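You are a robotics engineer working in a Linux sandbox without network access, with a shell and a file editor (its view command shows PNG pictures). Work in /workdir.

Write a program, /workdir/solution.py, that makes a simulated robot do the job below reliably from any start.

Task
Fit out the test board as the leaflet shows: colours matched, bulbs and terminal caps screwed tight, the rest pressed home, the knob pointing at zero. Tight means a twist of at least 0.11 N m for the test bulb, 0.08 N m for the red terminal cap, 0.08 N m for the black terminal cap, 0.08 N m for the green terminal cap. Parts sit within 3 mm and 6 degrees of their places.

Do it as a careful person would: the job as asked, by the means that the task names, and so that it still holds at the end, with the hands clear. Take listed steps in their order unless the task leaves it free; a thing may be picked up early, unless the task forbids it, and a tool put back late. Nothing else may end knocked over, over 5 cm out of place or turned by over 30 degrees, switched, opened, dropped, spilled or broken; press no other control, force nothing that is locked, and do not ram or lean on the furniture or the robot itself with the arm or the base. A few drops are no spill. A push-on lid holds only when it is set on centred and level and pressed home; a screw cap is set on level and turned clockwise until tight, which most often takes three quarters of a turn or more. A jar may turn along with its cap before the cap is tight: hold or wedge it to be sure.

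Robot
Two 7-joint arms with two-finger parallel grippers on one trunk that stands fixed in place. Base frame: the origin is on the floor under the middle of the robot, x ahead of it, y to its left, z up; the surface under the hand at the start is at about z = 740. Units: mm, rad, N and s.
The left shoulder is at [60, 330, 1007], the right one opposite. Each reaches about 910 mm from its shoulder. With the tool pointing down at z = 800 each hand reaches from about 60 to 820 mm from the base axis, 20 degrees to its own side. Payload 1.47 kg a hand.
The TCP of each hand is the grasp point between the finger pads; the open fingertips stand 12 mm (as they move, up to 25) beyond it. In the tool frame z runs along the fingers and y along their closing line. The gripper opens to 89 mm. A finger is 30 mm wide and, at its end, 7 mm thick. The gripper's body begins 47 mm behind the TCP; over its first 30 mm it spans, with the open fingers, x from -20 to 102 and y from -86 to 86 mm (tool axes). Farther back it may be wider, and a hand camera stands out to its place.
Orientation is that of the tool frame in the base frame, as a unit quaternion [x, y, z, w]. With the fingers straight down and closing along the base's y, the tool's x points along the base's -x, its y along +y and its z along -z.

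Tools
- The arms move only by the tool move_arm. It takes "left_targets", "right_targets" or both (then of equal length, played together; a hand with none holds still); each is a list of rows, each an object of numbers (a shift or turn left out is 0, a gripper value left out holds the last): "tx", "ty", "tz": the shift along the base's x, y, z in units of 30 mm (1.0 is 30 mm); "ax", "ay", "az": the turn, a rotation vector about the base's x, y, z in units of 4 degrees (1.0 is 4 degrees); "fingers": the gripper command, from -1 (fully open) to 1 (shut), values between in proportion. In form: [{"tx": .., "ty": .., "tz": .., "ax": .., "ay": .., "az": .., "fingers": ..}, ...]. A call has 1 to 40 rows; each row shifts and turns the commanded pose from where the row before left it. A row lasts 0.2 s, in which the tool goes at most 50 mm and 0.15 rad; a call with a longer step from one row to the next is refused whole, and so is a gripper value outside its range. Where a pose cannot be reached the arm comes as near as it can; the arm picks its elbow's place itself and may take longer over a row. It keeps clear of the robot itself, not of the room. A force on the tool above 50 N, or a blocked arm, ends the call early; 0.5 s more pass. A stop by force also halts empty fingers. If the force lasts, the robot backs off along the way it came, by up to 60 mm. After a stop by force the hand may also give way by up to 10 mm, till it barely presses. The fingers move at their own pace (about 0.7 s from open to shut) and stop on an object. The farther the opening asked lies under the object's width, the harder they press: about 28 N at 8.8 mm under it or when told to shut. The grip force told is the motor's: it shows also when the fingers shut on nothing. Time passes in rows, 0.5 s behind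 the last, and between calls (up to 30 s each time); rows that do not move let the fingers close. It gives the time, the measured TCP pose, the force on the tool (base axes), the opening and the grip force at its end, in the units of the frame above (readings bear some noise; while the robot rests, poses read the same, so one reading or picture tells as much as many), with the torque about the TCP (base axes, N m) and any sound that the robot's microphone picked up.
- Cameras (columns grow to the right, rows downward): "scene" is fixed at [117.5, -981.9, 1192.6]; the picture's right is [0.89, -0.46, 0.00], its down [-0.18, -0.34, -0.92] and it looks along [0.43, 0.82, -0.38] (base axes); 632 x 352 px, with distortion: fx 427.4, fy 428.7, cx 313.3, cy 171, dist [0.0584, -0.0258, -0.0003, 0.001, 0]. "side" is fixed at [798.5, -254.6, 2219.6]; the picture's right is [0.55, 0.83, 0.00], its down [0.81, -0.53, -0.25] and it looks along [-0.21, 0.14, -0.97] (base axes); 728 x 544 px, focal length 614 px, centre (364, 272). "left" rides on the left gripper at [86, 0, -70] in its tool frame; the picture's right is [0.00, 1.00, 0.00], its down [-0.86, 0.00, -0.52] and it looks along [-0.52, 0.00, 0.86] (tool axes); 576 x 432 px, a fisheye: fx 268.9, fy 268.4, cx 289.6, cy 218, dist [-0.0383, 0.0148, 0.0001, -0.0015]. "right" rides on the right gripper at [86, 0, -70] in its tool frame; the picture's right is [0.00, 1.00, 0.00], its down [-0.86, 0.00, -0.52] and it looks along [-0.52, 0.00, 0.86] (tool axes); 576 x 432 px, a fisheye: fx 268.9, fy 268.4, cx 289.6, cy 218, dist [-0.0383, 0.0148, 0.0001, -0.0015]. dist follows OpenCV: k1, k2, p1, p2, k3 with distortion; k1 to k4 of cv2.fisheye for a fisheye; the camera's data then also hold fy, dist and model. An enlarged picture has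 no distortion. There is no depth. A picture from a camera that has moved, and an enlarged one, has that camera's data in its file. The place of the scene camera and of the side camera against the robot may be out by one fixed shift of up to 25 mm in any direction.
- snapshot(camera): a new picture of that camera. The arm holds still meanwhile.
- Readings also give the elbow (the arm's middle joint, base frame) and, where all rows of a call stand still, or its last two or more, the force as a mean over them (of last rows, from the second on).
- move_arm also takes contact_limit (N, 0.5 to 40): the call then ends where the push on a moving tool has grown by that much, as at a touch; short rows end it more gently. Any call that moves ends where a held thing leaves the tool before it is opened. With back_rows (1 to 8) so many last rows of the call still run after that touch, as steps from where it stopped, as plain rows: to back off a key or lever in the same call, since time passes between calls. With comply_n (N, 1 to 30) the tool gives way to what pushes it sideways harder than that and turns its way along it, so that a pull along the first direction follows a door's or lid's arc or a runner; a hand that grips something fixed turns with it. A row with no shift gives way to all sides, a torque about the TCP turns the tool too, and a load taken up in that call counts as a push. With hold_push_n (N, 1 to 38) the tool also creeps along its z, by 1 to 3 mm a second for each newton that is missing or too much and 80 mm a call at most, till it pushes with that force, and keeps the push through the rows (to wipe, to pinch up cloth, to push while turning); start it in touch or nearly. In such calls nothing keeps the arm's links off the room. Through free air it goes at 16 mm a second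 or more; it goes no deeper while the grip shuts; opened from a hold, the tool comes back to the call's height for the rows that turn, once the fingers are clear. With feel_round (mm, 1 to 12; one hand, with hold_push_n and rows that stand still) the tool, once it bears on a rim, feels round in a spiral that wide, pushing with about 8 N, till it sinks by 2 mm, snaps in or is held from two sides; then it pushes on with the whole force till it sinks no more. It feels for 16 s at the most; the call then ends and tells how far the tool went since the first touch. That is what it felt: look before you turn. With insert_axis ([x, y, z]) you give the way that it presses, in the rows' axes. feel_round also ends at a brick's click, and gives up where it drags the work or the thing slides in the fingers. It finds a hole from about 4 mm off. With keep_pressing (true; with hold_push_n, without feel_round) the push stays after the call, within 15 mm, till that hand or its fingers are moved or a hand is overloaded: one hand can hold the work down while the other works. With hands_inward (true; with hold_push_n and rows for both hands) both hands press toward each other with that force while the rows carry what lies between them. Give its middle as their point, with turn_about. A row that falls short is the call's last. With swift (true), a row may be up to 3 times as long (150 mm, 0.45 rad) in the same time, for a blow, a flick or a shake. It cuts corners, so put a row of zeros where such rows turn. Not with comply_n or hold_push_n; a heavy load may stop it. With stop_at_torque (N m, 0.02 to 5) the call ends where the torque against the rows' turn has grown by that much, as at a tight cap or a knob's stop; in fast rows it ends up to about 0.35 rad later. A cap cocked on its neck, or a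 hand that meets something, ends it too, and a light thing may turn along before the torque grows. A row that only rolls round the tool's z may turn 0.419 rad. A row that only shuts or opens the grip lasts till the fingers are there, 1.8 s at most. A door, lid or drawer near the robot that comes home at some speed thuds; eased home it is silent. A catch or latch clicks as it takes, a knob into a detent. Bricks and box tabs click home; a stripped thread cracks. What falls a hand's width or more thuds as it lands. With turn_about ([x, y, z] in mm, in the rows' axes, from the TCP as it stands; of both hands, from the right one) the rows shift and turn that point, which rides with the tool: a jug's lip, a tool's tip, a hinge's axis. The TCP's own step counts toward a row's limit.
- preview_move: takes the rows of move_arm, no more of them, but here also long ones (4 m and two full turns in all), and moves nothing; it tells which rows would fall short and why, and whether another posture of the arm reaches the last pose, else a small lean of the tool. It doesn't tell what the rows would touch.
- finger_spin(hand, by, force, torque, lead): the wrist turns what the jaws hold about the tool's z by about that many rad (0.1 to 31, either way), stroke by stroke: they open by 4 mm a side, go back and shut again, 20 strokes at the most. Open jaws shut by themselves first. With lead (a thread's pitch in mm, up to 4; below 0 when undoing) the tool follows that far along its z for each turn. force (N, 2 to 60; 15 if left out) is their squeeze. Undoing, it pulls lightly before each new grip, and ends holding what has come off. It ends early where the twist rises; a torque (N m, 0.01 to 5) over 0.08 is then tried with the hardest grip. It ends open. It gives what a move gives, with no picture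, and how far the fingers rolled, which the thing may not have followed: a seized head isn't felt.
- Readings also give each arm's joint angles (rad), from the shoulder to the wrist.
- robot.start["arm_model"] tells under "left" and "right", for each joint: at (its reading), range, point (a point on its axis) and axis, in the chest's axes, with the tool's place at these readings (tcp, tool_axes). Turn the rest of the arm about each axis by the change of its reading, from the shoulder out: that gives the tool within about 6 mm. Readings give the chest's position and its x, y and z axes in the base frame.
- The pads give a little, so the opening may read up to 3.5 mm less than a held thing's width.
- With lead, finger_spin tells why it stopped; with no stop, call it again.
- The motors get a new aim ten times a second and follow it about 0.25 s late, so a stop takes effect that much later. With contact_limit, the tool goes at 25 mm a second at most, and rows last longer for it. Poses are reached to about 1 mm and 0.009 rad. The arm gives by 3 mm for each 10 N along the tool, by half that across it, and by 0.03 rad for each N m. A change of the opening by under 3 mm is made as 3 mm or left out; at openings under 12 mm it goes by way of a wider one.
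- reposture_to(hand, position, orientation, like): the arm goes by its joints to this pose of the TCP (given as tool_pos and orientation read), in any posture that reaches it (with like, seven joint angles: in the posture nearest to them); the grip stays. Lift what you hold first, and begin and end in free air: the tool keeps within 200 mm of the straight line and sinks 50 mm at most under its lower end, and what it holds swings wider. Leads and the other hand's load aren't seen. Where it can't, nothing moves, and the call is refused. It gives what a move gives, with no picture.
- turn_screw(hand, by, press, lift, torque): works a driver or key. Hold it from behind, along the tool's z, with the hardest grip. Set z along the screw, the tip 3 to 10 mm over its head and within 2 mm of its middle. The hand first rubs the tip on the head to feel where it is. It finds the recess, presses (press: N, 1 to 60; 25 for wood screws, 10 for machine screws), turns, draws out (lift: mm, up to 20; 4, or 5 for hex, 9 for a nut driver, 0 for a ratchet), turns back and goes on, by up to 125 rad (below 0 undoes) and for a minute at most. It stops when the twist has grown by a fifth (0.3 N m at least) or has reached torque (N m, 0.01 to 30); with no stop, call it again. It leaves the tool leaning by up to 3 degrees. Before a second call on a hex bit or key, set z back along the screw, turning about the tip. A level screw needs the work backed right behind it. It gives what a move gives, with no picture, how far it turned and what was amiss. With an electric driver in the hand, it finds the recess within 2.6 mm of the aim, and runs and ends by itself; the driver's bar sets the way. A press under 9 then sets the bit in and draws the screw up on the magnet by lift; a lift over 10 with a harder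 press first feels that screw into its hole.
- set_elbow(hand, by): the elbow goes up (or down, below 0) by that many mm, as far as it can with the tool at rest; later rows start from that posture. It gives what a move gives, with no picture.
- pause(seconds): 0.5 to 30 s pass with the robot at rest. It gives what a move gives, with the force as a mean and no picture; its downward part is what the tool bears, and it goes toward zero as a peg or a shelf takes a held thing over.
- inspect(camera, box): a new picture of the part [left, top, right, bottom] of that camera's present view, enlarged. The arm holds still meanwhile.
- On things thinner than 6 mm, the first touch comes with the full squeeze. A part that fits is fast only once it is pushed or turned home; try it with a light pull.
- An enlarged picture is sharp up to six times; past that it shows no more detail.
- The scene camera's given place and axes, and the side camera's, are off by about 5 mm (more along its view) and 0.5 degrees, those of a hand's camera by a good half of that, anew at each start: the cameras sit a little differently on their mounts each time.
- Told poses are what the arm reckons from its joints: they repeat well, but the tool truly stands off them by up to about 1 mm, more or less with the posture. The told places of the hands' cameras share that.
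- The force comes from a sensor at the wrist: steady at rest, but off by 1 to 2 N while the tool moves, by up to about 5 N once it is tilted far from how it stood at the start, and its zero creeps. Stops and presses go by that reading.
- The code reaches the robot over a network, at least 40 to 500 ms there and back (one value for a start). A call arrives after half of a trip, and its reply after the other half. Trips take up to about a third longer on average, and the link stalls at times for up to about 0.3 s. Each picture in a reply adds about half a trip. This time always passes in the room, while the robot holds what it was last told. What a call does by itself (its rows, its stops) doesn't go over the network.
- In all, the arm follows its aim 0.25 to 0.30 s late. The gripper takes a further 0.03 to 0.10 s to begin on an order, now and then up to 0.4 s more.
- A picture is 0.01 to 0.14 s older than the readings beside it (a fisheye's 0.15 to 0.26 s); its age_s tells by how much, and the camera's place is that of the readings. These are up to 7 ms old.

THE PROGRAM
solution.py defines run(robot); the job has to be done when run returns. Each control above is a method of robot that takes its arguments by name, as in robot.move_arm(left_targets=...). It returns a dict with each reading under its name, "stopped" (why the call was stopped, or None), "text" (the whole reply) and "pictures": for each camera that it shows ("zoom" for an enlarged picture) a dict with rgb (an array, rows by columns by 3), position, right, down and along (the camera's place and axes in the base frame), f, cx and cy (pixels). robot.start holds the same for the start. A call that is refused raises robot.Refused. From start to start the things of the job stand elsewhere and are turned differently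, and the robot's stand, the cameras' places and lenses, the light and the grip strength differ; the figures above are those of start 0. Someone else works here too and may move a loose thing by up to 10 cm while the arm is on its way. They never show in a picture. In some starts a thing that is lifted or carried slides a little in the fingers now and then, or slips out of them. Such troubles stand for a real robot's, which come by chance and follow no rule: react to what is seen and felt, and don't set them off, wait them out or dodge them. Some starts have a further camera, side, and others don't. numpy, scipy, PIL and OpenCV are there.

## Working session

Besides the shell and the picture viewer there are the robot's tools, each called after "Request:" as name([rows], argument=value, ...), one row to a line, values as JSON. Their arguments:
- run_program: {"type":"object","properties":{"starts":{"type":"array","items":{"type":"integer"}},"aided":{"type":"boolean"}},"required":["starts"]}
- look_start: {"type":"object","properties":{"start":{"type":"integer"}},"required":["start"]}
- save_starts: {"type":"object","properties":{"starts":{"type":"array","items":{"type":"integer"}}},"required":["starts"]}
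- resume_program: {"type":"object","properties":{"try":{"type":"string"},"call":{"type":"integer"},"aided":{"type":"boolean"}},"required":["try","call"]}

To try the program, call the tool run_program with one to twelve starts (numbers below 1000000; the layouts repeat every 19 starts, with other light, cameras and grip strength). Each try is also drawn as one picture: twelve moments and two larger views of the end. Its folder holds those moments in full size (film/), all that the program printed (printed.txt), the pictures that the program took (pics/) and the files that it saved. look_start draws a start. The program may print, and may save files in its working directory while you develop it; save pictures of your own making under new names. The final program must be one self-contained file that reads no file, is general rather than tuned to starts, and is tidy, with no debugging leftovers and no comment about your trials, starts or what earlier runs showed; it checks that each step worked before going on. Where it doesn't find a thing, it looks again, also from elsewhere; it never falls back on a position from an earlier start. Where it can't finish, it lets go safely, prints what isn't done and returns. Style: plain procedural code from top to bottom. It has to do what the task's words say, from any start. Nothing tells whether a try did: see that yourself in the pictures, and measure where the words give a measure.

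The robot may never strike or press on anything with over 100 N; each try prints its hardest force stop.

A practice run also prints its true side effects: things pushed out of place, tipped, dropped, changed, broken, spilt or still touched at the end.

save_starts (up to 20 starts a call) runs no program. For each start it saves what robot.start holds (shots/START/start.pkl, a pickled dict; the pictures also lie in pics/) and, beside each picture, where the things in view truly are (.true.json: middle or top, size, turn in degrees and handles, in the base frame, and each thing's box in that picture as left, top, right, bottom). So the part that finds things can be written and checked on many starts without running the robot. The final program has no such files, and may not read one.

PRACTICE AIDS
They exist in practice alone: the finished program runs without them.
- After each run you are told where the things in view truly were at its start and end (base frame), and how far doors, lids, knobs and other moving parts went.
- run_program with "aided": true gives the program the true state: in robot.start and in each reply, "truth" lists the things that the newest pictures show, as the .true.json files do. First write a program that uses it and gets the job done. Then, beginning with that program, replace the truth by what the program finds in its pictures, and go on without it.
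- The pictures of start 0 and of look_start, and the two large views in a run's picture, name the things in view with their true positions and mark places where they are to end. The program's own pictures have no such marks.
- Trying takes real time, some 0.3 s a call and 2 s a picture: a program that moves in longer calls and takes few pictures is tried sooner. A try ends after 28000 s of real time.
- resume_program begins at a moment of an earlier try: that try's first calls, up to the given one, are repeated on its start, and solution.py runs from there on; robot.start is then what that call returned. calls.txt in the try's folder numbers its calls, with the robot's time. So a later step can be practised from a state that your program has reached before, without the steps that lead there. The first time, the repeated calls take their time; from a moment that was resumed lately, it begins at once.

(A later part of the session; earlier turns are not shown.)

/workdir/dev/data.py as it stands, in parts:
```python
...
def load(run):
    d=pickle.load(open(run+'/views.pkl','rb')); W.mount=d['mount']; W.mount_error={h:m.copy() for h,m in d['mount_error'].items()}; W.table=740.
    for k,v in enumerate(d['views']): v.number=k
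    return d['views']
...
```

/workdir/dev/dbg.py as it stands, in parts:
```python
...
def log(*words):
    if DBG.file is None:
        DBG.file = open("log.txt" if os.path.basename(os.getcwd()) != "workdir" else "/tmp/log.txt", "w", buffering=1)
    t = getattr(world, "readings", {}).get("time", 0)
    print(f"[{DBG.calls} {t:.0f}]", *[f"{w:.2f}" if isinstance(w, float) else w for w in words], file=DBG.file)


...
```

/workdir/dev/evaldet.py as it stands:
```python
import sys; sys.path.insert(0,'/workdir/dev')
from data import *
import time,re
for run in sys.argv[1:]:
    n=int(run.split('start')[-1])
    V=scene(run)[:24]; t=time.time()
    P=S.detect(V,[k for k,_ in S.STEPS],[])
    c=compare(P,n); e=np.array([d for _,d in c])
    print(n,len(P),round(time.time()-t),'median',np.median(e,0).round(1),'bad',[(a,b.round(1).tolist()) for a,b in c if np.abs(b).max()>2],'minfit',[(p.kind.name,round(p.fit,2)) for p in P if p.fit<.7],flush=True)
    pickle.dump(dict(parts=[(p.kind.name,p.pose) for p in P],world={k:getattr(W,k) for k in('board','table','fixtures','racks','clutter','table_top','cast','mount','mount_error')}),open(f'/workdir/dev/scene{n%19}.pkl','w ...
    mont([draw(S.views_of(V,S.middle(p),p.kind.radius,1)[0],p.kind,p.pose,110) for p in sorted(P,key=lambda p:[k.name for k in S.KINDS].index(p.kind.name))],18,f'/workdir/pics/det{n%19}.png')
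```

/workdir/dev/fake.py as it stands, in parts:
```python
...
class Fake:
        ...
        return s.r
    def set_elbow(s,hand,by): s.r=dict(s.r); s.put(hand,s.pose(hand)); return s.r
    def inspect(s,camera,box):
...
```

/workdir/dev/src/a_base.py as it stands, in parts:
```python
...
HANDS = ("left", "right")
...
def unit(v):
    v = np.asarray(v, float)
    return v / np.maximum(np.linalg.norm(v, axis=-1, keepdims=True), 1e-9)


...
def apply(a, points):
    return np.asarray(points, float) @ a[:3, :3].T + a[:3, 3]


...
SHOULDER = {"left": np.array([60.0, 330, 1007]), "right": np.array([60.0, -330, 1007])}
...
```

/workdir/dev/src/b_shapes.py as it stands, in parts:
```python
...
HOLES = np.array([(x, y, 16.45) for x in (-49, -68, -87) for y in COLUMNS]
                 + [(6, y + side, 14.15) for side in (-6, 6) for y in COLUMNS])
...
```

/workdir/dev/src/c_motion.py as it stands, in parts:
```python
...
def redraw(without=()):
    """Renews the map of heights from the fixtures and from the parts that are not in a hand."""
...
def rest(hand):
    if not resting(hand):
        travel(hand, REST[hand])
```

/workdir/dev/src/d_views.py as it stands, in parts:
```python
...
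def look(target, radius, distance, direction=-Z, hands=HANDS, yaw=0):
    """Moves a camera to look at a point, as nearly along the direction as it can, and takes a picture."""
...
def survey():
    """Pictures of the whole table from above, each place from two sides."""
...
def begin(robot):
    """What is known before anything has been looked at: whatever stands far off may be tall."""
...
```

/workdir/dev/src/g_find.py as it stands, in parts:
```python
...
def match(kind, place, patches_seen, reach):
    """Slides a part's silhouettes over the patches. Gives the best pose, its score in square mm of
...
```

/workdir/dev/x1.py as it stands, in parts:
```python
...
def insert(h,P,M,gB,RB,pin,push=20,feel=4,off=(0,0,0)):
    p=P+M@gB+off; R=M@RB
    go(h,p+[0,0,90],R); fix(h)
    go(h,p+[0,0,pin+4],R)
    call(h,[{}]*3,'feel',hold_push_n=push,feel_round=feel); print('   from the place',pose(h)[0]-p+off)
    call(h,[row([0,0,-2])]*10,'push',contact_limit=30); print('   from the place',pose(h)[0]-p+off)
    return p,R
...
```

```bash
cd /workdir && python3 - <<'E'
p='/workdir/dev/fake.py'; s=open(p).read()
s=s.replace("    def set_elbow(","""    def reposture_to(s,hand,position,orientation,like):
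        s.r=dict(s.r); s.n+=1; s.r[hand+'_tool_pos']=np.array(position); s.r[hand+'_orientation']=np.array(orientation); s.r[hand+'_joint angles']=np.array(like); s.r['time']+=3.5
        return s.r
    def set_elbow(""")
open(p,'w').write(s)
E
cat > /tmp/t1.py <<'E'
import sys; sys.path.insert(0,'/workdir/dev')
from fake import *
import time
W=S.world
for n in map(int,sys.argv[1:]):
    t=time.time(); f=Fake(n); f.verbose=False; S.begin(f); V=S.survey(); print(n,len(V),'calls',f.n,'time',round(f.r['time']),'cpu',round(time.time()-t,1))
    import os
    if os.path.exists(f'dev/scene{n}.pkl'):
        for k,v in pickle.load(open(f'dev/scene{n}.pkl','rb'))['world'].items(): setattr(W,k,v)
        S.redraw(); holes=S.apply(W.board,S.HOLES.mean(0)); got=0
        for hand in S.HANDS[::-1]:
            outward = S.unit((holes - S.SHOULDER[hand]) * [1, 1, 0])
            for yaw, lean in ((-110, 0 * S.Z), (-40, 0.5 * np.cross(outward, S.Z)), (0, 0.5 * outward), (110, 0 * S.Z)):
                got+=S.look(holes, 105, 200, lean - S.Z, [hand], yaw) is not None
            S.rest(hand)
        print('   ',got,'calls',f.n,'time',round(f.r['time']),'cpu',round(time.time()-t,1))
E
OMP_NUM_THREADS=1 python3 /tmp/t1.py 0 4 8 11 15; head -50 /tmp/log.txt | cut -c1-160 | grep -v "> rep"
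```

```text
0 24 calls 26 time 69 cpu 0.7
    8 calls 39 time 112 cpu 1.2
4 24 calls 26 time 69 cpu 0.7
    8 calls 40 time 113 cpu 1.2
8 24 calls 26 time 69 cpu 0.7
    8 calls 40 time 113 cpu 1.2
11 24 calls 26 time 69 cpu 0.7
15 24 calls 26 time 69 cpu 0.6
[0 0] swing right [ 363.09 -542.22 1007.  ] dq [-2.1   0.06  0.88  0.25  0.33 -0.17  2.43]
[1 4] swing left [ 271.07  125.53 1020.89] dq [-0.11 -0.59  0.21  0.72  0.06 -0.37  2.46]
[13 19] swing left [ 255.76  381.56 1020.89] dq [-0.6  -0.03 -0.    0.01  0.    0.02  0.  ]
[26 37] swing right [ 271.5  -125.89 1021.24] dq [ 1.38 -0.51  0.    0.36  0.   -0.09  0.  ]
[38 53] swing right [ 255.67 -382.12 1021.24] dq [-0.6  -0.03 -0.    0.01  0.    0.02  0.  ]
[50 69] swing right [ 368.   -221.17  960.01] dq [ 1.09  0.42  0.02 -0.12 -0.09 -0.08  1.42]
[51 73] swing right [465.65  73.01 898.79] dq [ 0.56  1.01 -0.11 -0.99 -0.1   0.14  0.75]
[53 76] swing right [386.48  40.76 864.24] dq [ 0.23 -0.24  0.02  0.56 -0.65 -0.24 -0.6 ]
[56 82] swing right [401.74 -62.31 854.71] dq [-0.17 -0.03 -0.42  0.97  0.41 -1.81 -1.07]
[58 86] swing right [543.03 -25.79 898.79] dq [-0.71  0.49  0.64 -1.32  0.5   1.71 -2.4 ]
[60 89] swing right [ 363.09 -542.22 1007.  ] dq [-1.09 -0.86 -0.    0.73 -0.22 -0.    2.2 ]
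[61 93] swing left [541.76  46.92 898.43] dq [ 1.04  0.81  0.03 -0.66  0.21 -0.02 -2.2 ]
[63 96] swing left [500.91 107.63 870.78] dq [-0.29 -0.15  0.06  0.4   0.48 -0.12  0.77]
[66 101] swing left [400.21  79.17 854.56] dq [ 0.56 -0.22 -0.28  0.96 -0.98 -1.71  1.55]
[68 105] swing left [467.96 -54.72 898.43] dq [ 0.18  0.48  0.16 -1.3   0.12  1.69  1.97]
[70 108] swing left [ 363.09  542.22 1007.  ] dq [-1.47 -0.82  0.02  0.67  0.21  0.02 -2.2 ]
[71 0] swing right [ 363.09 -542.22 1007.  ] dq [-1.25 -0.15 -0.02  0.4  -0.   -0.25  2.47]
[72 4] swing left [ 271.07  125.8  1020.84] dq [-0.03 -0.33  0.41  0.56  0.21 -0.44  2.7 ]
[84 19] swing left [ 255.52  381.71 1020.84] dq [-0.6  -0.03 -0.    0.01  0.    0.02  0.  ]
[97 37] swing right [ 271.48 -125.92 1021.2 ] dq [ 1.38 -0.51  0.    0.36  0.   -0.09  0.  ]
[109 53] swing right [ 255.63 -382.12 1021.2 ] dq [-0.6  -0.03 -0.    0.01  0.    0.02  0.  ]
[121 69] swing right [ 371.24 -169.63  959.91] dq [ 1.27  0.44  0.01 -0.12 -0.17 -0.19  1.15]
[122 73] swing right [472.17 176.09 898.61] dq [ 0.48  1.11 -0.1  -1.15 -0.03  0.06  0.15]
[124 76] swing right [437.11 182.63 867.04] dq [ 0.23  0.07 -0.07  0.05 -0.43  0.07 -0.05]
[127 82] swing right [458.47  80.18 854.23] dq [-0.42 -0.26  0.11  1.1   0.65 -1.65 -1.12]
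```

Request:
run_program(starts=[4,8,10,11,12,13,14,15,16,17,18])

```text
start 4: the program ran to its end; ended at 106 s after 71 calls; force stops 0; side effects: none; picture: runs/013_start4/film.png
truly, at the start (base frame, mm): test bulb middle [739.0, 418.0, 764.0], turned -38.0 degrees; test bulb middle [852.0, 343.0, 759.0], turned -13.0 degrees; fuse carrier middle [683.0, -298.0, 754.0], turned -8.0 degrees; fuse carrier middle [404.0, -207.0, 752.0], turned -79.0 degrees; black capacitor middle [527.0, 312.0, 752.0], turned -75.0 degrees; shorting link middle [431.0, 601.0, 746.0], turned -40.0 degrees; yellow capacitor middle [667.0, 313.0, 753.0], turned 68.0 degrees; shorting link middle [513.0, 562.0, 746.0], turned -14.0 degrees; blue capacitor middle [715.0, 289.0, 755.0], turned 84.0 degrees; shorting link middle [652.0, 588.0, 746.0], turned 155.0 degrees; red capacitor middle [755.0, 544.0, 756.0], turned -58.0 degrees; shorting link middle [404.0, 267.0, 746.0], turned -24.0 degrees; regulator knob middle [476.0, -164.0, 749.0], turned -113.0 degrees; orange lens middle [394.0, -23.0, 748.0], turned -81.0 degrees; green lens middle [664.0, -378.0, 748.0], turned 96.0 degrees; red terminal cap middle [411.0, -102.0, 749.0], turned 99.0 degrees
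truly, at the end (base frame, mm): test bulb middle [739.0, 418.0, 764.0], turned -38.0 degrees; test bulb middle [852.0, 343.0, 759.0], turned -13.0 degrees; fuse carrier middle [683.0, -298.0, 754.0], turned -8.0 degrees; fuse carrier middle [404.0, -207.0, 752.0], turned -79.0 degrees; black capacitor middle [527.0, 312.0, 752.0], turned -75.0 degrees; shorting link middle [431.0, 601.0, 746.0], turned -40.0 degrees; yellow capacitor middle [667.0, 313.0, 753.0], turned 68.0 degrees; shorting link middle [513.0, 562.0, 746.0], turned -14.0 degrees; blue capacitor middle [715.0, 289.0, 755.0], turned 84.0 degrees; shorting link middle [652.0, 588.0, 746.0], turned 155.0 degrees; red capacitor middle [755.0, 544.0, 756.0], turned -58.0 degrees; shorting link middle [404.0, 267.0, 746.0], turned -24.0 degrees; regulator knob middle [476.0, -164.0, 749.0], turned -113.0 degrees; orange lens middle [394.0, -23.0, 748.0], turned -81.0 degrees; green lens middle [664.0, -378.0, 748.0], turned 96.0 degrees; red terminal cap middle [411.0, -102.0, 749.0], turned 99.0 degrees
cpu 6

start 8: the program ran to its end; ended at 99 s after 72 calls; force stops 0; side effects: none; picture: runs/013_start8/film.png
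truly, at the start (base frame, mm): test bulb middle [841.0, 262.0, 759.0], turned -34.0 degrees; test bulb middle [734.0, 291.0, 758.0], turned 61.0 degrees; fuse carrier middle [386.0, -306.0, 752.0], turned -2.0 degrees; fuse carrier middle [443.0, -244.0, 752.0], turned -168.0 degrees; black capacitor middle [795.0, 412.0, 752.0], turned 11.0 degrees; shorting link middle [390.0, 282.0, 746.0], turned 10.0 degrees; yellow capacitor middle [473.0, 531.0, 753.0], turned 178.0 degrees; shorting link middle [433.0, 39.0, 746.0], turned -15.0 degrees; blue capacitor middle [578.0, 536.0, 755.0], turned -82.0 degrees; shorting link middle [422.0, 124.0, 746.0], turned 124.0 degrees; red capacitor middle [676.0, 527.0, 756.0], turned 21.0 degrees; shorting link middle [412.0, 205.0, 746.0], turned 176.0 degrees; regulator knob middle [517.0, -247.0, 749.0], turned -103.0 degrees; orange lens middle [374.0, -106.0, 748.0], turned -131.0 degrees; green lens middle [440.0, -330.0, 748.0], turned -178.0 degrees; red terminal cap middle [420.0, -67.0, 749.0], turned 101.0 degrees
truly, at the end (base frame, mm): test bulb middle [841.0, 262.0, 759.0], turned -34.0 degrees; test bulb middle [734.0, 291.0, 758.0], turned 61.0 degrees; fuse carrier middle [386.0, -306.0, 752.0], turned -2.0 degrees; fuse carrier middle [443.0, -244.0, 752.0], turned -168.0 degrees; black capacitor middle [795.0, 412.0, 752.0], turned 11.0 degrees; shorting link middle [390.0, 282.0, 746.0], turned 10.0 degrees; yellow capacitor middle [473.0, 531.0, 753.0], turned 178.0 degrees; shorting link middle [433.0, 39.0, 746.0], turned -15.0 degrees; blue capacitor middle [578.0, 536.0, 755.0], turned -82.0 degrees; shorting link middle [422.0, 124.0, 746.0], turned 124.0 degrees; red capacitor middle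 [676.0, 527.0, 756.0], turned 21.0 degrees; shorting link middle [412.0, 205.0, 746.0], turned 176.0 degrees; regulator knob middle [517.0, -247.0, 749.0], turned -103.0 degrees; orange lens middle [374.0, -106.0, 748.0], turned -131.0 degrees; green lens middle [440.0, -330.0, 748.0], turned -178.0 degrees; red terminal cap middle [420.0, -67.0, 749.0], turned 101.0 degrees
cpu 6

start 10: the program ran to its end; ended at 133 s after 91 calls; force stops 0; side effects: none; picture: runs/013_start10/film.png
truly, at the start (base frame, mm): test bulb middle [510.0, 325.0, 782.0], turned -90.0 degrees; test bulb middle [591.0, 153.0, 759.0], turned 43.0 degrees; fuse carrier middle [572.0, -285.0, 752.0], turned -84.0 degrees; fuse carrier middle [602.0, -135.0, 752.0], turned 12.0 degrees; black capacitor middle [373.0, 154.0, 752.0], turned -27.0 degrees; shorting link middle [413.0, 407.0, 746.0], turned -75.0 degrees; yellow capacitor middle [675.0, 285.0, 753.0], turned -142.0 degrees; shorting link middle [240.0, 315.0, 746.0], turned -78.0 degrees; blue capacitor middle [596.0, 261.0, 755.0], turned -93.0 degrees; shorting link middle [263.0, 35.0, 746.0], turned 40.0 degrees; red capacitor middle [232.0, 418.0, 756.0], turned -84.0 degrees; shorting link middle [501.0, 178.0, 746.0], turned 38.0 degrees; regulator knob middle [351.0, -394.0, 749.0], turned 79.0 degrees; orange lens middle [245.0, -166.0, 748.0], turned -135.0 degrees; green lens middle [613.0, -365.0, 748.0], turned 129.0 degrees; red terminal cap middle [278.0, -370.0, 749.0], turned -97.0 degrees
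truly, at the end (base frame, mm): test bulb middle [510.0, 325.0, 782.0], turned -90.0 degrees; test bulb middle [591.0, 153.0, 759.0], turned 43.0 degrees; fuse carrier middle [572.0, -285.0, 752.0], turned -84.0 degrees; fuse carrier middle [602.0, -135.0, 752.0], turned 12.0 degrees; black capacitor middle [373.0, 154.0, 752.0], turned -27.0 degrees; shorting link middle [413.0, 407.0, 746.0], turned -75.0 degrees; yellow capacitor middle [675.0, 285.0, 753.0], turned -142.0 degrees; shorting link middle [240.0, 315.0, 746.0], turned -78.0 degrees; blue capacitor middle [596.0, 261.0, 755.0], turned -93.0 degrees; shorting link middle [263.0, 35.0, 746.0], turned 40.0 degrees; red capacitor middle [232.0, 418.0, 756.0], turned -84.0 degrees; shorting link middle [501.0, 178.0, 746.0], turned 38.0 degrees; regulator knob middle [351.0, -394.0, 749.0], turned 79.0 degrees; orange lens middle [245.0, -166.0, 748.0], turned -135.0 degrees; green lens middle [613.0, -365.0, 748.0], turned 129.0 degrees; red terminal cap middle [278.0, -370.0, 749.0], turned -97.0 degrees
cpu 7

start 11: the program ran to its end; ended at 103 s after 71 calls; force stops 0; side effects: none; picture: runs/013_start11/film.png
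truly, at the start (base frame, mm): test bulb middle [684.0, 473.0, 759.0], turned -114.0 degrees; test bulb middle [633.0, 231.0, 758.0], turned -149.0 degrees; fuse carrier middle [760.0, -61.0, 752.0], turned 63.0 degrees; fuse carrier middle [471.0, -407.0, 752.0], turned 51.0 degrees; black capacitor middle [756.0, 337.0, 752.0], turned -100.0 degrees; shorting link middle [426.0, 205.0, 746.0], turned 15.0 degrees; yellow capacitor middle [503.0, 452.0, 753.0], turned -53.0 degrees; shorting link middle [367.0, 408.0, 746.0], turned -130.0 degrees; blue capacitor middle [418.0, 509.0, 755.0], turned 32.0 degrees; shorting link middle [762.0, 139.0, 746.0], turned 5.0 degrees; red capacitor middle [568.0, 480.0, 756.0], turned -89.0 degrees; shorting link middle [415.0, 418.0, 746.0], turned 43.0 degrees; regulator knob middle [574.0, -328.0, 749.0], turned -78.0 degrees; orange lens middle [672.0, -454.0, 748.0], turned -162.0 degrees; green lens middle [765.0, -129.0, 748.0], turned 153.0 degrees; red terminal cap middle [491.0, -271.0, 749.0], turned -47.0 degrees
truly, at the end (base frame, mm): test bulb middle [684.0, 473.0, 759.0], turned -114.0 degrees; test bulb middle [633.0, 231.0, 758.0], turned -149.0 degrees; fuse carrier middle [760.0, -61.0, 752.0], turned 63.0 degrees; fuse carrier middle [471.0, -407.0, 752.0], turned 51.0 degrees; black capacitor middle [756.0, 337.0, 752.0], turned -100.0 degrees; shorting link middle [426.0, 205.0, 746.0], turned 15.0 degrees; yellow capacitor middle [503.0, 452.0, 753.0], turned -53.0 degrees; shorting link middle [367.0, 408.0, 746.0], turned -130.0 degrees; blue capacitor middle [418.0, 509.0, 755.0], turned 32.0 degrees; shorting link middle [762.0, 139.0, 746.0], turned 5.0 degrees; red capacitor middle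 [568.0, 480.0, 756.0], turned -89.0 degrees; shorting link middle [415.0, 418.0, 746.0], turned 43.0 degrees; regulator knob middle [574.0, -328.0, 749.0], turned -78.0 degrees; orange lens middle [672.0, -454.0, 748.0], turned -162.0 degrees; green lens middle [765.0, -129.0, 748.0], turned 153.0 degrees; red terminal cap middle [491.0, -271.0, 749.0], turned -47.0 degrees
cpu 6

start 12: the program ran to its end; ended at 101 s after 72 calls; force stops 0; side effects: none; picture: runs/013_start12/film.png
truly, at the start (base frame, mm): test bulb middle [518.0, 280.0, 759.0], turned 161.0 degrees; test bulb middle [720.0, 225.0, 758.0], turned -85.0 degrees; fuse carrier middle [491.0, -435.0, 752.0], turned 1.0 degrees; fuse carrier middle [619.0, -417.0, 752.0], turned -160.0 degrees; black capacitor middle [373.0, 420.0, 752.0], turned -5.0 degrees; shorting link middle [871.0, 305.0, 746.0], turned 128.0 degrees; yellow capacitor middle [392.0, 36.0, 753.0], turned -67.0 degrees; shorting link middle [610.0, 254.0, 746.0], turned -168.0 degrees; blue capacitor middle [594.0, 555.0, 755.0], turned -41.0 degrees; shorting link middle [787.0, 398.0, 746.0], turned -72.0 degrees; red capacitor middle [416.0, 232.0, 756.0], turned 156.0 degrees; shorting link middle [808.0, 283.0, 746.0], turned 148.0 degrees; regulator knob middle [482.0, -336.0, 749.0], turned -43.0 degrees; orange lens middle [538.0, -225.0, 748.0], turned 0.0 degrees; green lens middle [600.0, -186.0, 748.0], turned -174.0 degrees; red terminal cap middle [411.0, -48.0, 749.0], turned -29.0 degrees
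truly, at the end (base frame, mm): test bulb middle [518.0, 280.0, 759.0], turned 161.0 degrees; test bulb middle [720.0, 225.0, 758.0], turned -85.0 degrees; fuse carrier middle [491.0, -435.0, 752.0], turned 1.0 degrees; fuse carrier middle [619.0, -417.0, 752.0], turned -160.0 degrees; black capacitor middle [373.0, 420.0, 752.0], turned -5.0 degrees; shorting link middle [871.0, 305.0, 746.0], turned 128.0 degrees; yellow capacitor middle [392.0, 36.0, 753.0], turned -67.0 degrees; shorting link middle [610.0, 254.0, 746.0], turned -168.0 degrees; blue capacitor middle [594.0, 555.0, 755.0], turned -41.0 degrees; shorting link middle [787.0, 398.0, 746.0], turned -72.0 degrees; red capacitor middle [416.0, 232.0, 756.0], turned 156.0 degrees; shorting link middle [808.0, 283.0, 746.0], turned 148.0 degrees; regulator knob middle [482.0, -336.0, 749.0], turned -43.0 degrees; orange lens middle [538.0, -225.0, 748.0], turned 0.0 degrees; green lens middle [600.0, -186.0, 748.0], turned -174.0 degrees; red terminal cap middle [411.0, -48.0, 749.0], turned -29.0 degrees
cpu 6

start 13: the program ran to its end; ended at 112 s after 71 calls; force stops 0; side effects: none; picture: runs/013_start13/film.png
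truly, at the start (base frame, mm): test bulb middle [660.0, 275.0, 782.0], turned -90.0 degrees; test bulb middle [802.0, 245.0, 759.0], turned 83.0 degrees; fuse carrier middle [405.0, -596.0, 752.0], turned 59.0 degrees; fuse carrier middle [425.0, -203.0, 752.0], turned -14.0 degrees; black capacitor middle [361.0, 222.0, 752.0], turned 80.0 degrees; shorting link middle [507.0, 127.0, 746.0], turned 36.0 degrees; yellow capacitor middle [494.0, 417.0, 753.0], turned 152.0 degrees; shorting link middle [435.0, 129.0, 746.0], turned 167.0 degrees; blue capacitor middle [435.0, 8.0, 755.0], turned 92.0 degrees; shorting link middle [400.0, 76.0, 746.0], turned 90.0 degrees; red capacitor middle [574.0, 406.0, 756.0], turned -83.0 degrees; shorting link middle [401.0, -72.0, 746.0], turned -40.0 degrees; regulator knob middle [490.0, -411.0, 749.0], turned 82.0 degrees; orange lens middle [615.0, -529.0, 748.0], turned -165.0 degrees; green lens middle [444.0, -432.0, 748.0], turned -100.0 degrees; red terminal cap middle [518.0, -322.0, 749.0], turned 144.0 degrees
truly, at the end (base frame, mm): test bulb middle [660.0, 275.0, 782.0], turned -90.0 degrees; test bulb middle [802.0, 245.0, 759.0], turned 83.0 degrees; fuse carrier middle [405.0, -596.0, 752.0], turned 59.0 degrees; fuse carrier middle [425.0, -203.0, 752.0], turned -14.0 degrees; black capacitor middle [361.0, 222.0, 752.0], turned 80.0 degrees; shorting link middle [507.0, 127.0, 746.0], turned 36.0 degrees; yellow capacitor middle [494.0, 417.0, 753.0], turned 152.0 degrees; shorting link middle [435.0, 129.0, 746.0], turned 167.0 degrees; blue capacitor middle [435.0, 8.0, 755.0], turned 92.0 degrees; shorting link middle [400.0, 76.0, 746.0], turned 90.0 degrees; red capacitor middle [574.0, 406.0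, 756.0], turned -83.0 degrees; shorting link middle [401.0, -72.0, 746.0], turned -40.0 degrees; regulator knob middle [490.0, -411.0, 749.0], turned 82.0 degrees; orange lens middle [615.0, -529.0, 748.0], turned -165.0 degrees; green lens middle [444.0, -432.0, 748.0], turned -100.0 degrees; red terminal cap middle [518.0, -322.0, 749.0], turned 144.0 degrees
cpu 6

start 14: the program ran to its end; ended at 118 s after 70 calls; force stops 0; side effects: none; picture: runs/013_start14/film.png
truly, at the start (base frame, mm): test bulb middle [718.0, 431.0, 759.0], turned 6.0 degrees; test bulb middle [679.0, 300.0, 758.0], turned -49.0 degrees; fuse carrier middle [652.0, -396.0, 754.0], turned -126.0 degrees; fuse carrier middle [561.0, -314.0, 752.0], turned -115.0 degrees; black capacitor middle [661.0, 256.0, 776.0], turned -160.0 degrees; shorting link middle [518.0, 167.0, 746.0], turned -114.0 degrees; yellow capacitor middle [382.0, -159.0, 753.0], turned 72.0 degrees; shorting link middle [680.0, 175.0, 746.0], turned 110.0 degrees; blue capacitor middle [415.0, 161.0, 755.0], turned -151.0 degrees; shorting link middle [333.0, 246.0, 746.0], turned -36.0 degrees; red capacitor middle [358.0, 79.0, 756.0], turned -7.0 degrees; shorting link middle [395.0, 420.0, 746.0], turned -110.0 degrees; regulator knob middle [561.0, -407.0, 749.0], turned -61.0 degrees; orange lens middle [608.0, -517.0, 748.0], turned -158.0 degrees; green lens middle [472.0, -593.0, 748.0], turned 92.0 degrees; red terminal cap middle [476.0, -266.0, 749.0], turned 6.0 degrees
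truly, at the end (base frame, mm): test bulb middle [718.0, 431.0, 759.0], turned 6.0 degrees; test bulb middle [690.0, 304.0, 759.0], turned -21.0 degrees; fuse carrier middle [652.0, -396.0, 754.0], turned -126.0 degrees; fuse carrier middle [561.0, -314.0, 752.0], turned -115.0 degrees; black capacitor middle [659.0, 297.0, 776.0], turned -151.0 degrees; shorting link middle [518.0, 167.0, 746.0], turned -114.0 degrees; yellow capacitor middle [382.0, -159.0, 753.0], turned 72.0 degrees; shorting link middle [680.0, 175.0, 746.0], turned 110.0 degrees; blue capacitor middle [415.0, 161.0, 755.0], turned -151.0 degrees; shorting link middle [333.0, 246.0, 746.0], turned -36.0 degrees; red capacitor middle [358.0, 79.0, 756.0], turned -7.0 degrees; shorting link middle [395.0, 420.0, 746.0], turned -110.0 degrees; regulator knob middle [561.0, -407.0, 749.0], turned -61.0 degrees; orange lens middle [608.0, -517.0, 748.0], turned -158.0 degrees; green lens middle [472.0, -593.0, 748.0], turned 92.0 degrees; red terminal cap middle [476.0, -266.0, 749.0], turned 6.0 degrees
cpu 7

start 15: the program ran to its end; ended at 131 s after 71 calls; force stops 0; side effects: none; picture: runs/013_start15/film.png
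truly, at the start (base frame, mm): test bulb middle [888.0, 261.0, 759.0], turned 64.0 degrees; test bulb middle [746.0, 212.0, 759.0], turned -111.0 degrees; fuse carrier middle [550.0, -445.0, 752.0], turned -166.0 degrees; fuse carrier middle [572.0, -231.0, 754.0], turned -45.0 degrees; black capacitor middle [544.0, 442.0, 752.0], turned 20.0 degrees; shorting link middle [412.0, 170.0, 746.0], turned 16.0 degrees; yellow capacitor middle [780.0, 430.0, 753.0], turned -76.0 degrees; shorting link middle [701.0, 462.0, 746.0], turned -74.0 degrees; blue capacitor middle [628.0, 482.0, 755.0], turned 158.0 degrees; shorting link middle [367.0, 385.0, 746.0], turned -44.0 degrees; red capacitor middle [401.0, 86.0, 756.0], turned -15.0 degrees; shorting link middle [444.0, 486.0, 746.0], turned 23.0 degrees; regulator knob middle [547.0, -374.0, 749.0], turned -98.0 degrees; orange lens middle [477.0, -393.0, 748.0], turned -162.0 degrees; green lens middle [730.0, -27.0, 748.0], turned 92.0 degrees; red terminal cap middle [390.0, -114.0, 749.0], turned 124.0 degrees
truly, at the end (base frame, mm): test bulb middle [888.0, 261.0, 759.0], turned 64.0 degrees; test bulb middle [746.0, 212.0, 759.0], turned -111.0 degrees; fuse carrier middle [550.0, -445.0, 752.0], turned -166.0 degrees; fuse carrier middle [572.0, -231.0, 754.0], turned -45.0 degrees; black capacitor middle [544.0, 442.0, 752.0], turned 20.0 degrees; shorting link middle [412.0, 170.0, 746.0], turned 16.0 degrees; yellow capacitor middle [780.0, 430.0, 753.0], turned -76.0 degrees; shorting link middle [701.0, 462.0, 746.0], turned -74.0 degrees; blue capacitor middle [628.0, 482.0, 755.0], turned 158.0 degrees; shorting link middle [367.0, 385.0, 746.0], turned -44.0 degrees; red capacitor middle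 [401.0, 86.0, 756.0], turned -15.0 degrees; shorting link middle [444.0, 486.0, 746.0], turned 23.0 degrees; regulator knob middle [547.0, -374.0, 749.0], turned -98.0 degrees; orange lens middle [477.0, -393.0, 748.0], turned -162.0 degrees; green lens middle [730.0, -27.0, 748.0], turned 92.0 degrees; red terminal cap middle [390.0, -114.0, 749.0], turned 124.0 degrees
cpu 6

start 16: the program ran to its end; ended at 117 s after 74 calls; force stops 0; side effects: none; picture: runs/013_start16/film.png
truly, at the start (base frame, mm): test bulb middle [751.0, 330.0, 759.0], turned 10.0 degrees; test bulb middle [624.0, 114.0, 758.0], turned -104.0 degrees; fuse carrier middle [646.0, -94.0, 752.0], turned 78.0 degrees; fuse carrier middle [707.0, -308.0, 752.0], turned -143.0 degrees; black capacitor middle [459.0, 492.0, 752.0], turned 143.0 degrees; shorting link middle [643.0, 289.0, 746.0], turned 166.0 degrees; yellow capacitor middle [299.0, 158.0, 753.0], turned 32.0 degrees; shorting link middle [291.0, 306.0, 746.0], turned 45.0 degrees; blue capacitor middle [560.0, 453.0, 755.0], turned 19.0 degrees; shorting link middle [321.0, 456.0, 746.0], turned -16.0 degrees; red capacitor middle [589.0, 207.0, 756.0], turned -44.0 degrees; shorting link middle [312.0, -56.0, 746.0], turned -119.0 degrees; regulator knob middle [362.0, -332.0, 749.0], turned 149.0 degrees; orange lens middle [358.0, -388.0, 748.0], turned 98.0 degrees; green lens middle [458.0, -411.0, 748.0], turned -162.0 degrees; red terminal cap middle [303.0, -229.0, 749.0], turned -20.0 degrees
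truly, at the end (base frame, mm): test bulb middle [751.0, 330.0, 759.0], turned 10.0 degrees; test bulb middle [624.0, 114.0, 758.0], turned -104.0 degrees; fuse carrier middle [646.0, -94.0, 752.0], turned 78.0 degrees; fuse carrier middle [707.0, -308.0, 752.0], turned -143.0 degrees; black capacitor middle [459.0, 492.0, 752.0], turned 143.0 degrees; shorting link middle [643.0, 289.0, 746.0], turned 166.0 degrees; yellow capacitor middle [299.0, 158.0, 753.0], turned 32.0 degrees; shorting link middle [291.0, 306.0, 746.0], turned 45.0 degrees; blue capacitor middle [560.0, 453.0, 755.0], turned 19.0 degrees; shorting link middle [321.0, 456.0, 746.0], turned -16.0 degrees; red capacitor middle [589.0, 207.0, 756.0], turned -44.0 degrees; shorting link middle [312.0, -56.0, 746.0], turned -119.0 degrees; regulator knob middle [362.0, -332.0, 749.0], turned 149.0 degrees; orange lens middle [358.0, -388.0, 748.0], turned 98.0 degrees; green lens middle [458.0, -411.0, 748.0], turned -162.0 degrees; red terminal cap middle [303.0, -229.0, 749.0], turned -20.0 degrees
cpu 6

start 17: the program ran to its end; ended at 123 s after 71 calls; force stops 0; side effects: none; picture: runs/013_start17/film.png
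truly, at the start (base frame, mm): test bulb middle [789.0, 284.0, 759.0], turned 91.0 degrees; test bulb middle [617.0, 212.0, 758.0], turned -83.0 degrees; fuse carrier middle [367.0, -239.0, 752.0], turned 61.0 degrees; fuse carrier middle [560.0, -473.0, 752.0], turned -20.0 degrees; black capacitor middle [347.0, 124.0, 752.0], turned 86.0 degrees; shorting link middle [665.0, 453.0, 746.0], turned -35.0 degrees; yellow capacitor middle [706.0, 120.0, 753.0], turned 145.0 degrees; shorting link middle [510.0, 222.0, 746.0], turned 45.0 degrees; blue capacitor middle [333.0, 269.0, 755.0], turned 84.0 degrees; shorting link middle [422.0, 199.0, 746.0], turned -153.0 degrees; red capacitor middle [482.0, 505.0, 756.0], turned -71.0 degrees; shorting link middle [352.0, 199.0, 746.0], turned 131.0 degrees; regulator knob middle [442.0, -293.0, 749.0], turned -86.0 degrees; orange lens middle [709.0, -174.0, 748.0], turned -172.0 degrees; green lens middle [757.0, -331.0, 748.0], turned -115.0 degrees; red terminal cap middle [576.0, -210.0, 749.0], turned -11.0 degrees
truly, at the end (base frame, mm): test bulb middle [789.0, 284.0, 759.0], turned 91.0 degrees; test bulb middle [617.0, 212.0, 758.0], turned -83.0 degrees; fuse carrier middle [367.0, -239.0, 752.0], turned 61.0 degrees; fuse carrier middle [560.0, -473.0, 752.0], turned -20.0 degrees; black capacitor middle [347.0, 124.0, 752.0], turned 86.0 degrees; shorting link middle [665.0, 453.0, 746.0], turned -35.0 degrees; yellow capacitor middle [706.0, 120.0, 753.0], turned 145.0 degrees; shorting link middle [510.0, 222.0, 746.0], turned 45.0 degrees; blue capacitor middle [333.0, 269.0, 755.0], turned 84.0 degrees; shorting link middle [422.0, 199.0, 746.0], turned -153.0 degrees; red capacitor middle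 [482.0, 505.0, 756.0], turned -71.0 degrees; shorting link middle [352.0, 199.0, 746.0], turned 131.0 degrees; regulator knob middle [442.0, -293.0, 749.0], turned -86.0 degrees; orange lens middle [709.0, -174.0, 748.0], turned -172.0 degrees; green lens middle [757.0, -331.0, 748.0], turned -115.0 degrees; red terminal cap middle [576.0, -210.0, 749.0], turned -11.0 degrees
cpu 6

start 18: the program ran to its end; ended at 106 s after 71 calls; force stops 0; side effects: none; picture: runs/013_start18/film.png
truly, at the start (base frame, mm): test bulb middle [710.0, 425.0, 782.0], turned -90.0 degrees; test bulb middle [710.0, 335.0, 782.0], turned -90.0 degrees; fuse carrier middle [772.0, -431.0, 752.0], turned -105.0 degrees; fuse carrier middle [519.0, -214.0, 752.0], turned -79.0 degrees; black capacitor middle [812.0, 229.0, 752.0], turned -24.0 degrees; shorting link middle [451.0, 298.0, 746.0], turned -47.0 degrees; yellow capacitor middle [477.0, 78.0, 753.0], turned 162.0 degrees; shorting link middle [809.0, 388.0, 746.0], turned -24.0 degrees; blue capacitor middle [458.0, 167.0, 755.0], turned 97.0 degrees; shorting link middle [876.0, 300.0, 746.0], turned -101.0 degrees; red capacitor middle [646.0, 270.0, 756.0], turned 78.0 degrees; shorting link middle [543.0, 257.0, 746.0], turned -155.0 degrees; regulator knob middle [604.0, -284.0, 749.0], turned -98.0 degrees; orange lens middle [817.0, -279.0, 748.0], turned -88.0 degrees; green lens middle [592.0, -184.0, 748.0], turned 124.0 degrees; red terminal cap middle [455.0, -105.0, 749.0], turned 139.0 degrees
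truly, at the end (base frame, mm): test bulb middle [710.0, 425.0, 782.0], turned -90.0 degrees; test bulb middle [710.0, 335.0, 782.0], turned -90.0 degrees; fuse carrier middle [772.0, -431.0, 752.0], turned -105.0 degrees; fuse carrier middle [519.0, -214.0, 752.0], turned -79.0 degrees; black capacitor middle [812.0, 229.0, 752.0], turned -24.0 degrees; shorting link middle [451.0, 298.0, 746.0], turned -47.0 degrees; yellow capacitor middle [477.0, 78.0, 753.0], turned 162.0 degrees; shorting link middle [809.0, 388.0, 746.0], turned -24.0 degrees; blue capacitor middle [458.0, 167.0, 755.0], turned 97.0 degrees; shorting link middle [876.0, 300.0, 746.0], turned -101.0 degrees; red capacitor middle [646.0, 270.0, 756.0], turned 78.0 degrees; shorting link middle [543.0, 257.0, 746.0], turned -155.0 degrees; regulator knob middle [604.0, -284.0, 749.0], turned -98.0 degrees; orange lens middle [817.0, -279.0, 748.0], turned -88.0 degrees; green lens middle [592.0, -184.0, 748.0], turned 124.0 degrees; red terminal cap middle [455.0, -105.0, 749.0], turned 139.0 degrees
cpu 6
```

```bash
cd /workdir
grep -hE "true_up|failed|refused|views" runs/013_start*/log.txt | cut -c1-200; python3 - <<'E'
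import re,glob,numpy as np
rows=[]
for d in glob.glob('/workdir/runs/013_start*'):
    t=[0]+[float(l.split()[1]) for l in open(d+'/calls.txt')]
    for l in open(d+'/log.txt'):
        m=re.match(r'\[(\d+) \d+\] swing (\w+) \[(.*?)\] dq \[(.*?)\]',l)
        if m:
            k=int(m[1]); dq=np.array(m[4].split(),float); rows.append((np.abs(dq).max(),np.abs(dq[:4]).max(),t[k+1]-t[k],d[-2:],k))
rows.sort()
for r in rows[::6]: print(r)
a=np.array([r[:3] for r in rows]); print(np.polyfit(a[:,0],a[:,2],1))
E
```

```text
[71 107] look failed [385.6    6.   787.53]
[79 114] look failed [385.6    6.   787.53]
[85 123] refused it found no way there; nothing moved
[85 123] look failed [385.6    6.   787.53]
[85 123] refused it found no way there; nothing moved
[85 123] look failed [385.6    6.   787.53]
[85 123] look failed [385.6    6.   787.53]
[89 133] true_up 12 205 0.30 [425.2  -55.16 772.2 ] [ 0.    0.22  4.65  4.78 -0.17  0.01  0.13  1.68 -3.59  0.9   0.02 -0.25 -0.02] 0.72
[89 133] true_up 12 220 0.23 [425.23 -55.13 772.11] [ 0.04 -0.18  4.05  5.36 -0.26  0.12  0.12  1.71 -3.6   1.    0.02 -0.25 -0.06] 0.50
[89 133] views 24
[71 102] true_up 11 200 0.21 [575.83  -4.7  771.15] [ 0.1   0.22 -1.6   3.77  0.05  0.11  0.09  1.34 -0.98 -1.17  0.34 -0.21  0.08] 0.70
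[71 102] true_up 11 204 0.19 [575.79  -4.75 771.15] [ 0.06  0.08 -1.73  3.77  0.02  0.13  0.14  1.45 -1.06 -1.27  0.31 -0.25  0.12] 0.83
[71 102] views 24
[72 101] true_up 11 198 0.23 [575.    45.29 771.39] [ 0.12  1.32  1.07  2.92  0.04  0.09 -0.24  1.61 -3.44 -3.11  0.17 -0.12 -0.32] 1.26
[72 101] true_up 11 204 0.17 [575.    45.29 771.64] [ 0.05  1.33  1.05  2.66  0.03  0.07 -0.18  2.15 -3.29 -4.04  0.14 -0.26 -0.32] 1.25
[72 101] views 24
[71 112] true_up 11 202 0.27 [ 574.99 -104.56  771.92] [-0.02  0.39  1.07  4.04 -0.06  0.11 -0.13 -1.48 -1.51  1.66  0.16  0.19 -0.14] 0.55
[71 112] true_up 11 205 0.20 [ 574.93 -104.56  771.85] [-0.03  0.1   0.8   4.54 -0.1   0.19 -0.14 -1.52 -1.48  1.73  0.16  0.19 -0.13] 0.54
[71 112] views 24
[70 118] true_up 12 208 0.24 [525.28 -54.6  771.81] [ 0.1   0.2  -1.53 -0.98 -0.24 -0.29  0.13 -1.91 -0.31 -4.45  0.02 -0.13 -0.05] 0.64
[70 118] true_up 12 218 0.14 [525.27 -54.51 771.95] [ 0.09  0.13 -1.51 -1.11 -0.25 -0.29  0.14 -1.33  0.03 -5.32  0.04 -0.27 -0.08] 0.42
[70 118] views 24
[71 130] true_up 11 200 0.16 [574.95  -4.82 771.81] [ 0.01  1.59 -1.88 -1.79  0.29 -0.02  0.1  -2.54  0.9   0.67 -0.23 -0.11  0.1 ] 0.75
[71 130] true_up 11 205 0.16 [574.97  -4.81 771.82] [ 0.03  1.61 -1.91 -1.81  0.28 -0.02  0.08 -2.53  0.91  0.67 -0.23 -0.1   0.08] 0.74
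[71 130] views 24
[65 97] refused it found no way there; nothing moved
[65 97] look failed [435.6   58.   787.53]
[73 116] true_up 13 221 0.41 [474.2   -4.85 772.05] [-0.09 -1.55 -0.04  4.23  0.06  0.08 -0.16 -2.87 -1.18  3.55 -0.1  -0.01  0.33] 1.14
[73 116] true_up 13 226 0.17 [474.23  -4.82 771.81] [-0.12 -1.79  0.09  5.34  0.16  0.13 -0.15 -2.5  -1.4   4.32 -0.11 -0.13  0.35] 1.27
[73 116] views 24
[71 123] true_up 12 193 0.30 [525.05  -5.11 771.87] [ 0.04  2.37  0.31  4.28 -0.02  0.14  0.06 -2.79  0.52 -5.69 -0.08 -0.17 -0.3 ] 1.35
[71 123] true_up 12 216 0.14 [524.94  -5.18 772.05] [-0.01  2.11  0.02  4.25 -0.07  0.18  0.13 -2.49  0.91 -7.19 -0.1  -0.23 -0.31] 1.28
[71 123] views 24
[71 106] true_up 12 214 0.20 [625.3   45.19 772.01] [ 0.11 -0.48 -0.85 -1.61 -0.02  0.34  0.11 -3.14 -1.9  -2.65 -0.18 -0.3  -0.03] 1.15
[71 106] true_up 12 216 0.20 [625.29  45.18 772.01] [ 0.1  -0.48 -0.86 -1.62 -0.02  0.33  0.12 -3.11 -1.95 -2.69 -0.19 -0.31 -0.02] 1.14
[71 106] views 24
[71 106] true_up 10 196 0.26 [575.02  95.12 771.56] [-0.02  4.64 -0.39  4.39 -0.06  0.08  0.18 -3.04  2.22 -0.62 -0.3  -0.23 -0.03] 1.15
[71 106] true_up 10 198 0.21 [574.83  94.96 771.39] [-0.12  4.26 -0.61  4.85 -0.07  0.15  0.31 -3.11  2.26 -0.45 -0.31 -0.24  0.07] 0.79
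[71 106] views 24
[72 99] true_up 11 203 0.23 [574.44  45.35 771.7 ] [ 0.11 -3.02  2.36 -0.79  0.06  0.01 -0.31 -3.29 -2.13 -2.56  0.13  0.09  0.24] 1.09
[72 99] true_up 11 204 0.21 [574.47  45.35 771.73] [ 0.11 -3.02  2.36 -0.82  0.06  0.01 -0.31 -3.44 -2.16 -2.79  0.11  0.11  0.24] 0.97
[72 99] views 24
(np.float64(0.43), np.float64(0.23), 1.5, 't4', 53)
(np.float64(0.7), np.float64(0.48), 1.9000000000000057, '16', 53)
(np.float64(0.73), np.float64(0.73), 1.7000000000000028, 't8', 13)
(np.float64(0.73), np.float64(0.73), 1.8000000000000043, '18', 38)
(np.float64(0.73), np.float64(0.73), 2.0, '14', 38)
(np.float64(0.75), np.float64(0.41), 1.8999999999999915, '16', 63)
(np.float64(0.82), np.float64(0.56), 2.0999999999999943, '13', 63)
(np.float64(0.94), np.float64(0.3), 2.1000000000000085, '18', 63)
(np.float64(1.11), np.float64(1.11), 2.9000000000000057, '18', 51)
(np.float64(1.34), np.float64(1.34), 2.3999999999999986, '11', 26)
(np.float64(1.35), np.float64(1.35), 2.5, '10', 26)
(np.float64(1.37), np.float64(1.01), 2.5, 't4', 58)
(np.float64(1.46), np.float64(0.95), 2.6000000000000085, '16', 66)
(np.float64(1.63), np.float64(1.42), 3.0, '14', 55)
(np.float64(1.68), np.float64(1.68), 2.700000000000003, '12', 51)
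(np.float64(1.72), np.float64(1.28), 3.299999999999997, '15', 68)
(np.float64(1.75), np.float64(1.0), 3.200000000000003, '15', 66)
(np.float64(1.88), np.float64(1.03), 2.8999999999999915, '18', 66)
(np.float64(1.98), np.float64(1.31), 3.5, '14', 67)
(np.float64(2.12), np.float64(1.18), 3.700000000000003, '15', 60)
(np.float64(2.17), np.float64(1.65), 3.700000000000003, '14', 57)
(np.float64(2.19), np.float64(1.08), 3.9000000000000057, '14', 59)
(np.float64(2.21), np.float64(1.27), 3.299999999999997, '12', 71)
(np.float64(2.23), np.float64(1.42), 3.4000000000000004, '11', 1)
(np.float64(2.26), np.float64(1.41), 3.799999999999997, '17', 58)
(np.float64(2.32), np.float64(0.96), 2.299999999999997, '16', 65)
(np.float64(2.42), np.float64(2.01), 3.7, '13', 0)
(np.float64(2.47), np.float64(1.38), 3.6, '12', 0)
(np.float64(2.58), np.float64(0.83), 3.8, '11', 0)
(np.float64(2.71), np.float64(0.5), 4.2, '17', 1)
[1.02034815 1.30693248]
```

```bash
cd /workdir && (OMP_NUM_THREADS=1 python3 dev/evaldet.py runs/013_start{4,8,10,11,12} runs/012_start{0,1,2,3} > /tmp/d1.txt 2>&1 & OMP_NUM_THREADS=1 python3 dev/evaldet.py runs/013_start{13,14,15,16,17,18} runs/012_start{5,6,7,9} > /tmp/d2.txt 2>&1; wait); cat /tmp/d1.txt /tmp/d2.txt | cut -c1-300
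```

```text
4 17 20 median [-0.  -0.3 -0.3] bad [('fuse', [0.8, -0.4, -2.4]), ('yellow capacitor', [3.9, 8.3, 0.3])] minfit [('fuse', 0.68)]
8 17 21 median [-1.  0.  0.] bad [] minfit []
10 18 24 median [-0.2 -0.6  0.3] bad [('link', [-9.3, -8.1, 0.1])] minfit [('link', 0.57)]
11 18 19 median [ 1.2 -0.1 -0.6] bad [('orange lens', [2.1, -0.5, -0.5])] minfit []
12 16 20 median [-0.  -0.  -0.1] bad [('orange lens', [99.0, 99.0, 99.0])] minfit []
0 18 20 median [-0.1  0.8  0.4] bad [('black capacitor', [3.2, 8.6, 0.2]), ('blue capacitor', [-0.7, 0.8, 2.3])] minfit []
1 18 17 median [0.3 0.1 0.4] bad [] minfit []
2 18 22 median [0.  0.  0.3] bad [('bulb', [3.4, -8.4, 1.3])] minfit [('bulb', 0.53)]
3 16 18 median [ 0.3 -0.2  0. ] bad [('orange lens', [99.0, 99.0, 99.0])] minfit []
13 17 21 median [-0.   0.1  0.1] bad [] minfit []
14 18 22 median [0.3 0.2 0.1] bad [('black capacitor', [-3.1, 5.8, -1.8])] minfit [('black capacitor', 0.68)]
15 17 19 median [ 0.  -0.2  0.1] bad [('orange lens', [99.0, 99.0, 99.0])] minfit []
16 18 19 median [-0.4  0.2  0. ] bad [] minfit []
17 18 18 median [-0.1 -0.3  0.3] bad [('fuse', [-0.6, 0.5, 2.3])] minfit []
18 17 18 median [ 0.3 -0.1  0.2] bad [] minfit []
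5 18 19 median [-0.1 -0.2 -0.1] bad [] minfit []
6 18 20 median [-0.6 -0.8  0.2] bad [] minfit [('link', 0.62)]
7 18 17 median [0.8 0.9 0.1] bad [('bulb', [-1.0, 2.4, 0.4])] minfit []
9 18 15 median [-0.1  0.6  0.6] bad [] minfit []
```

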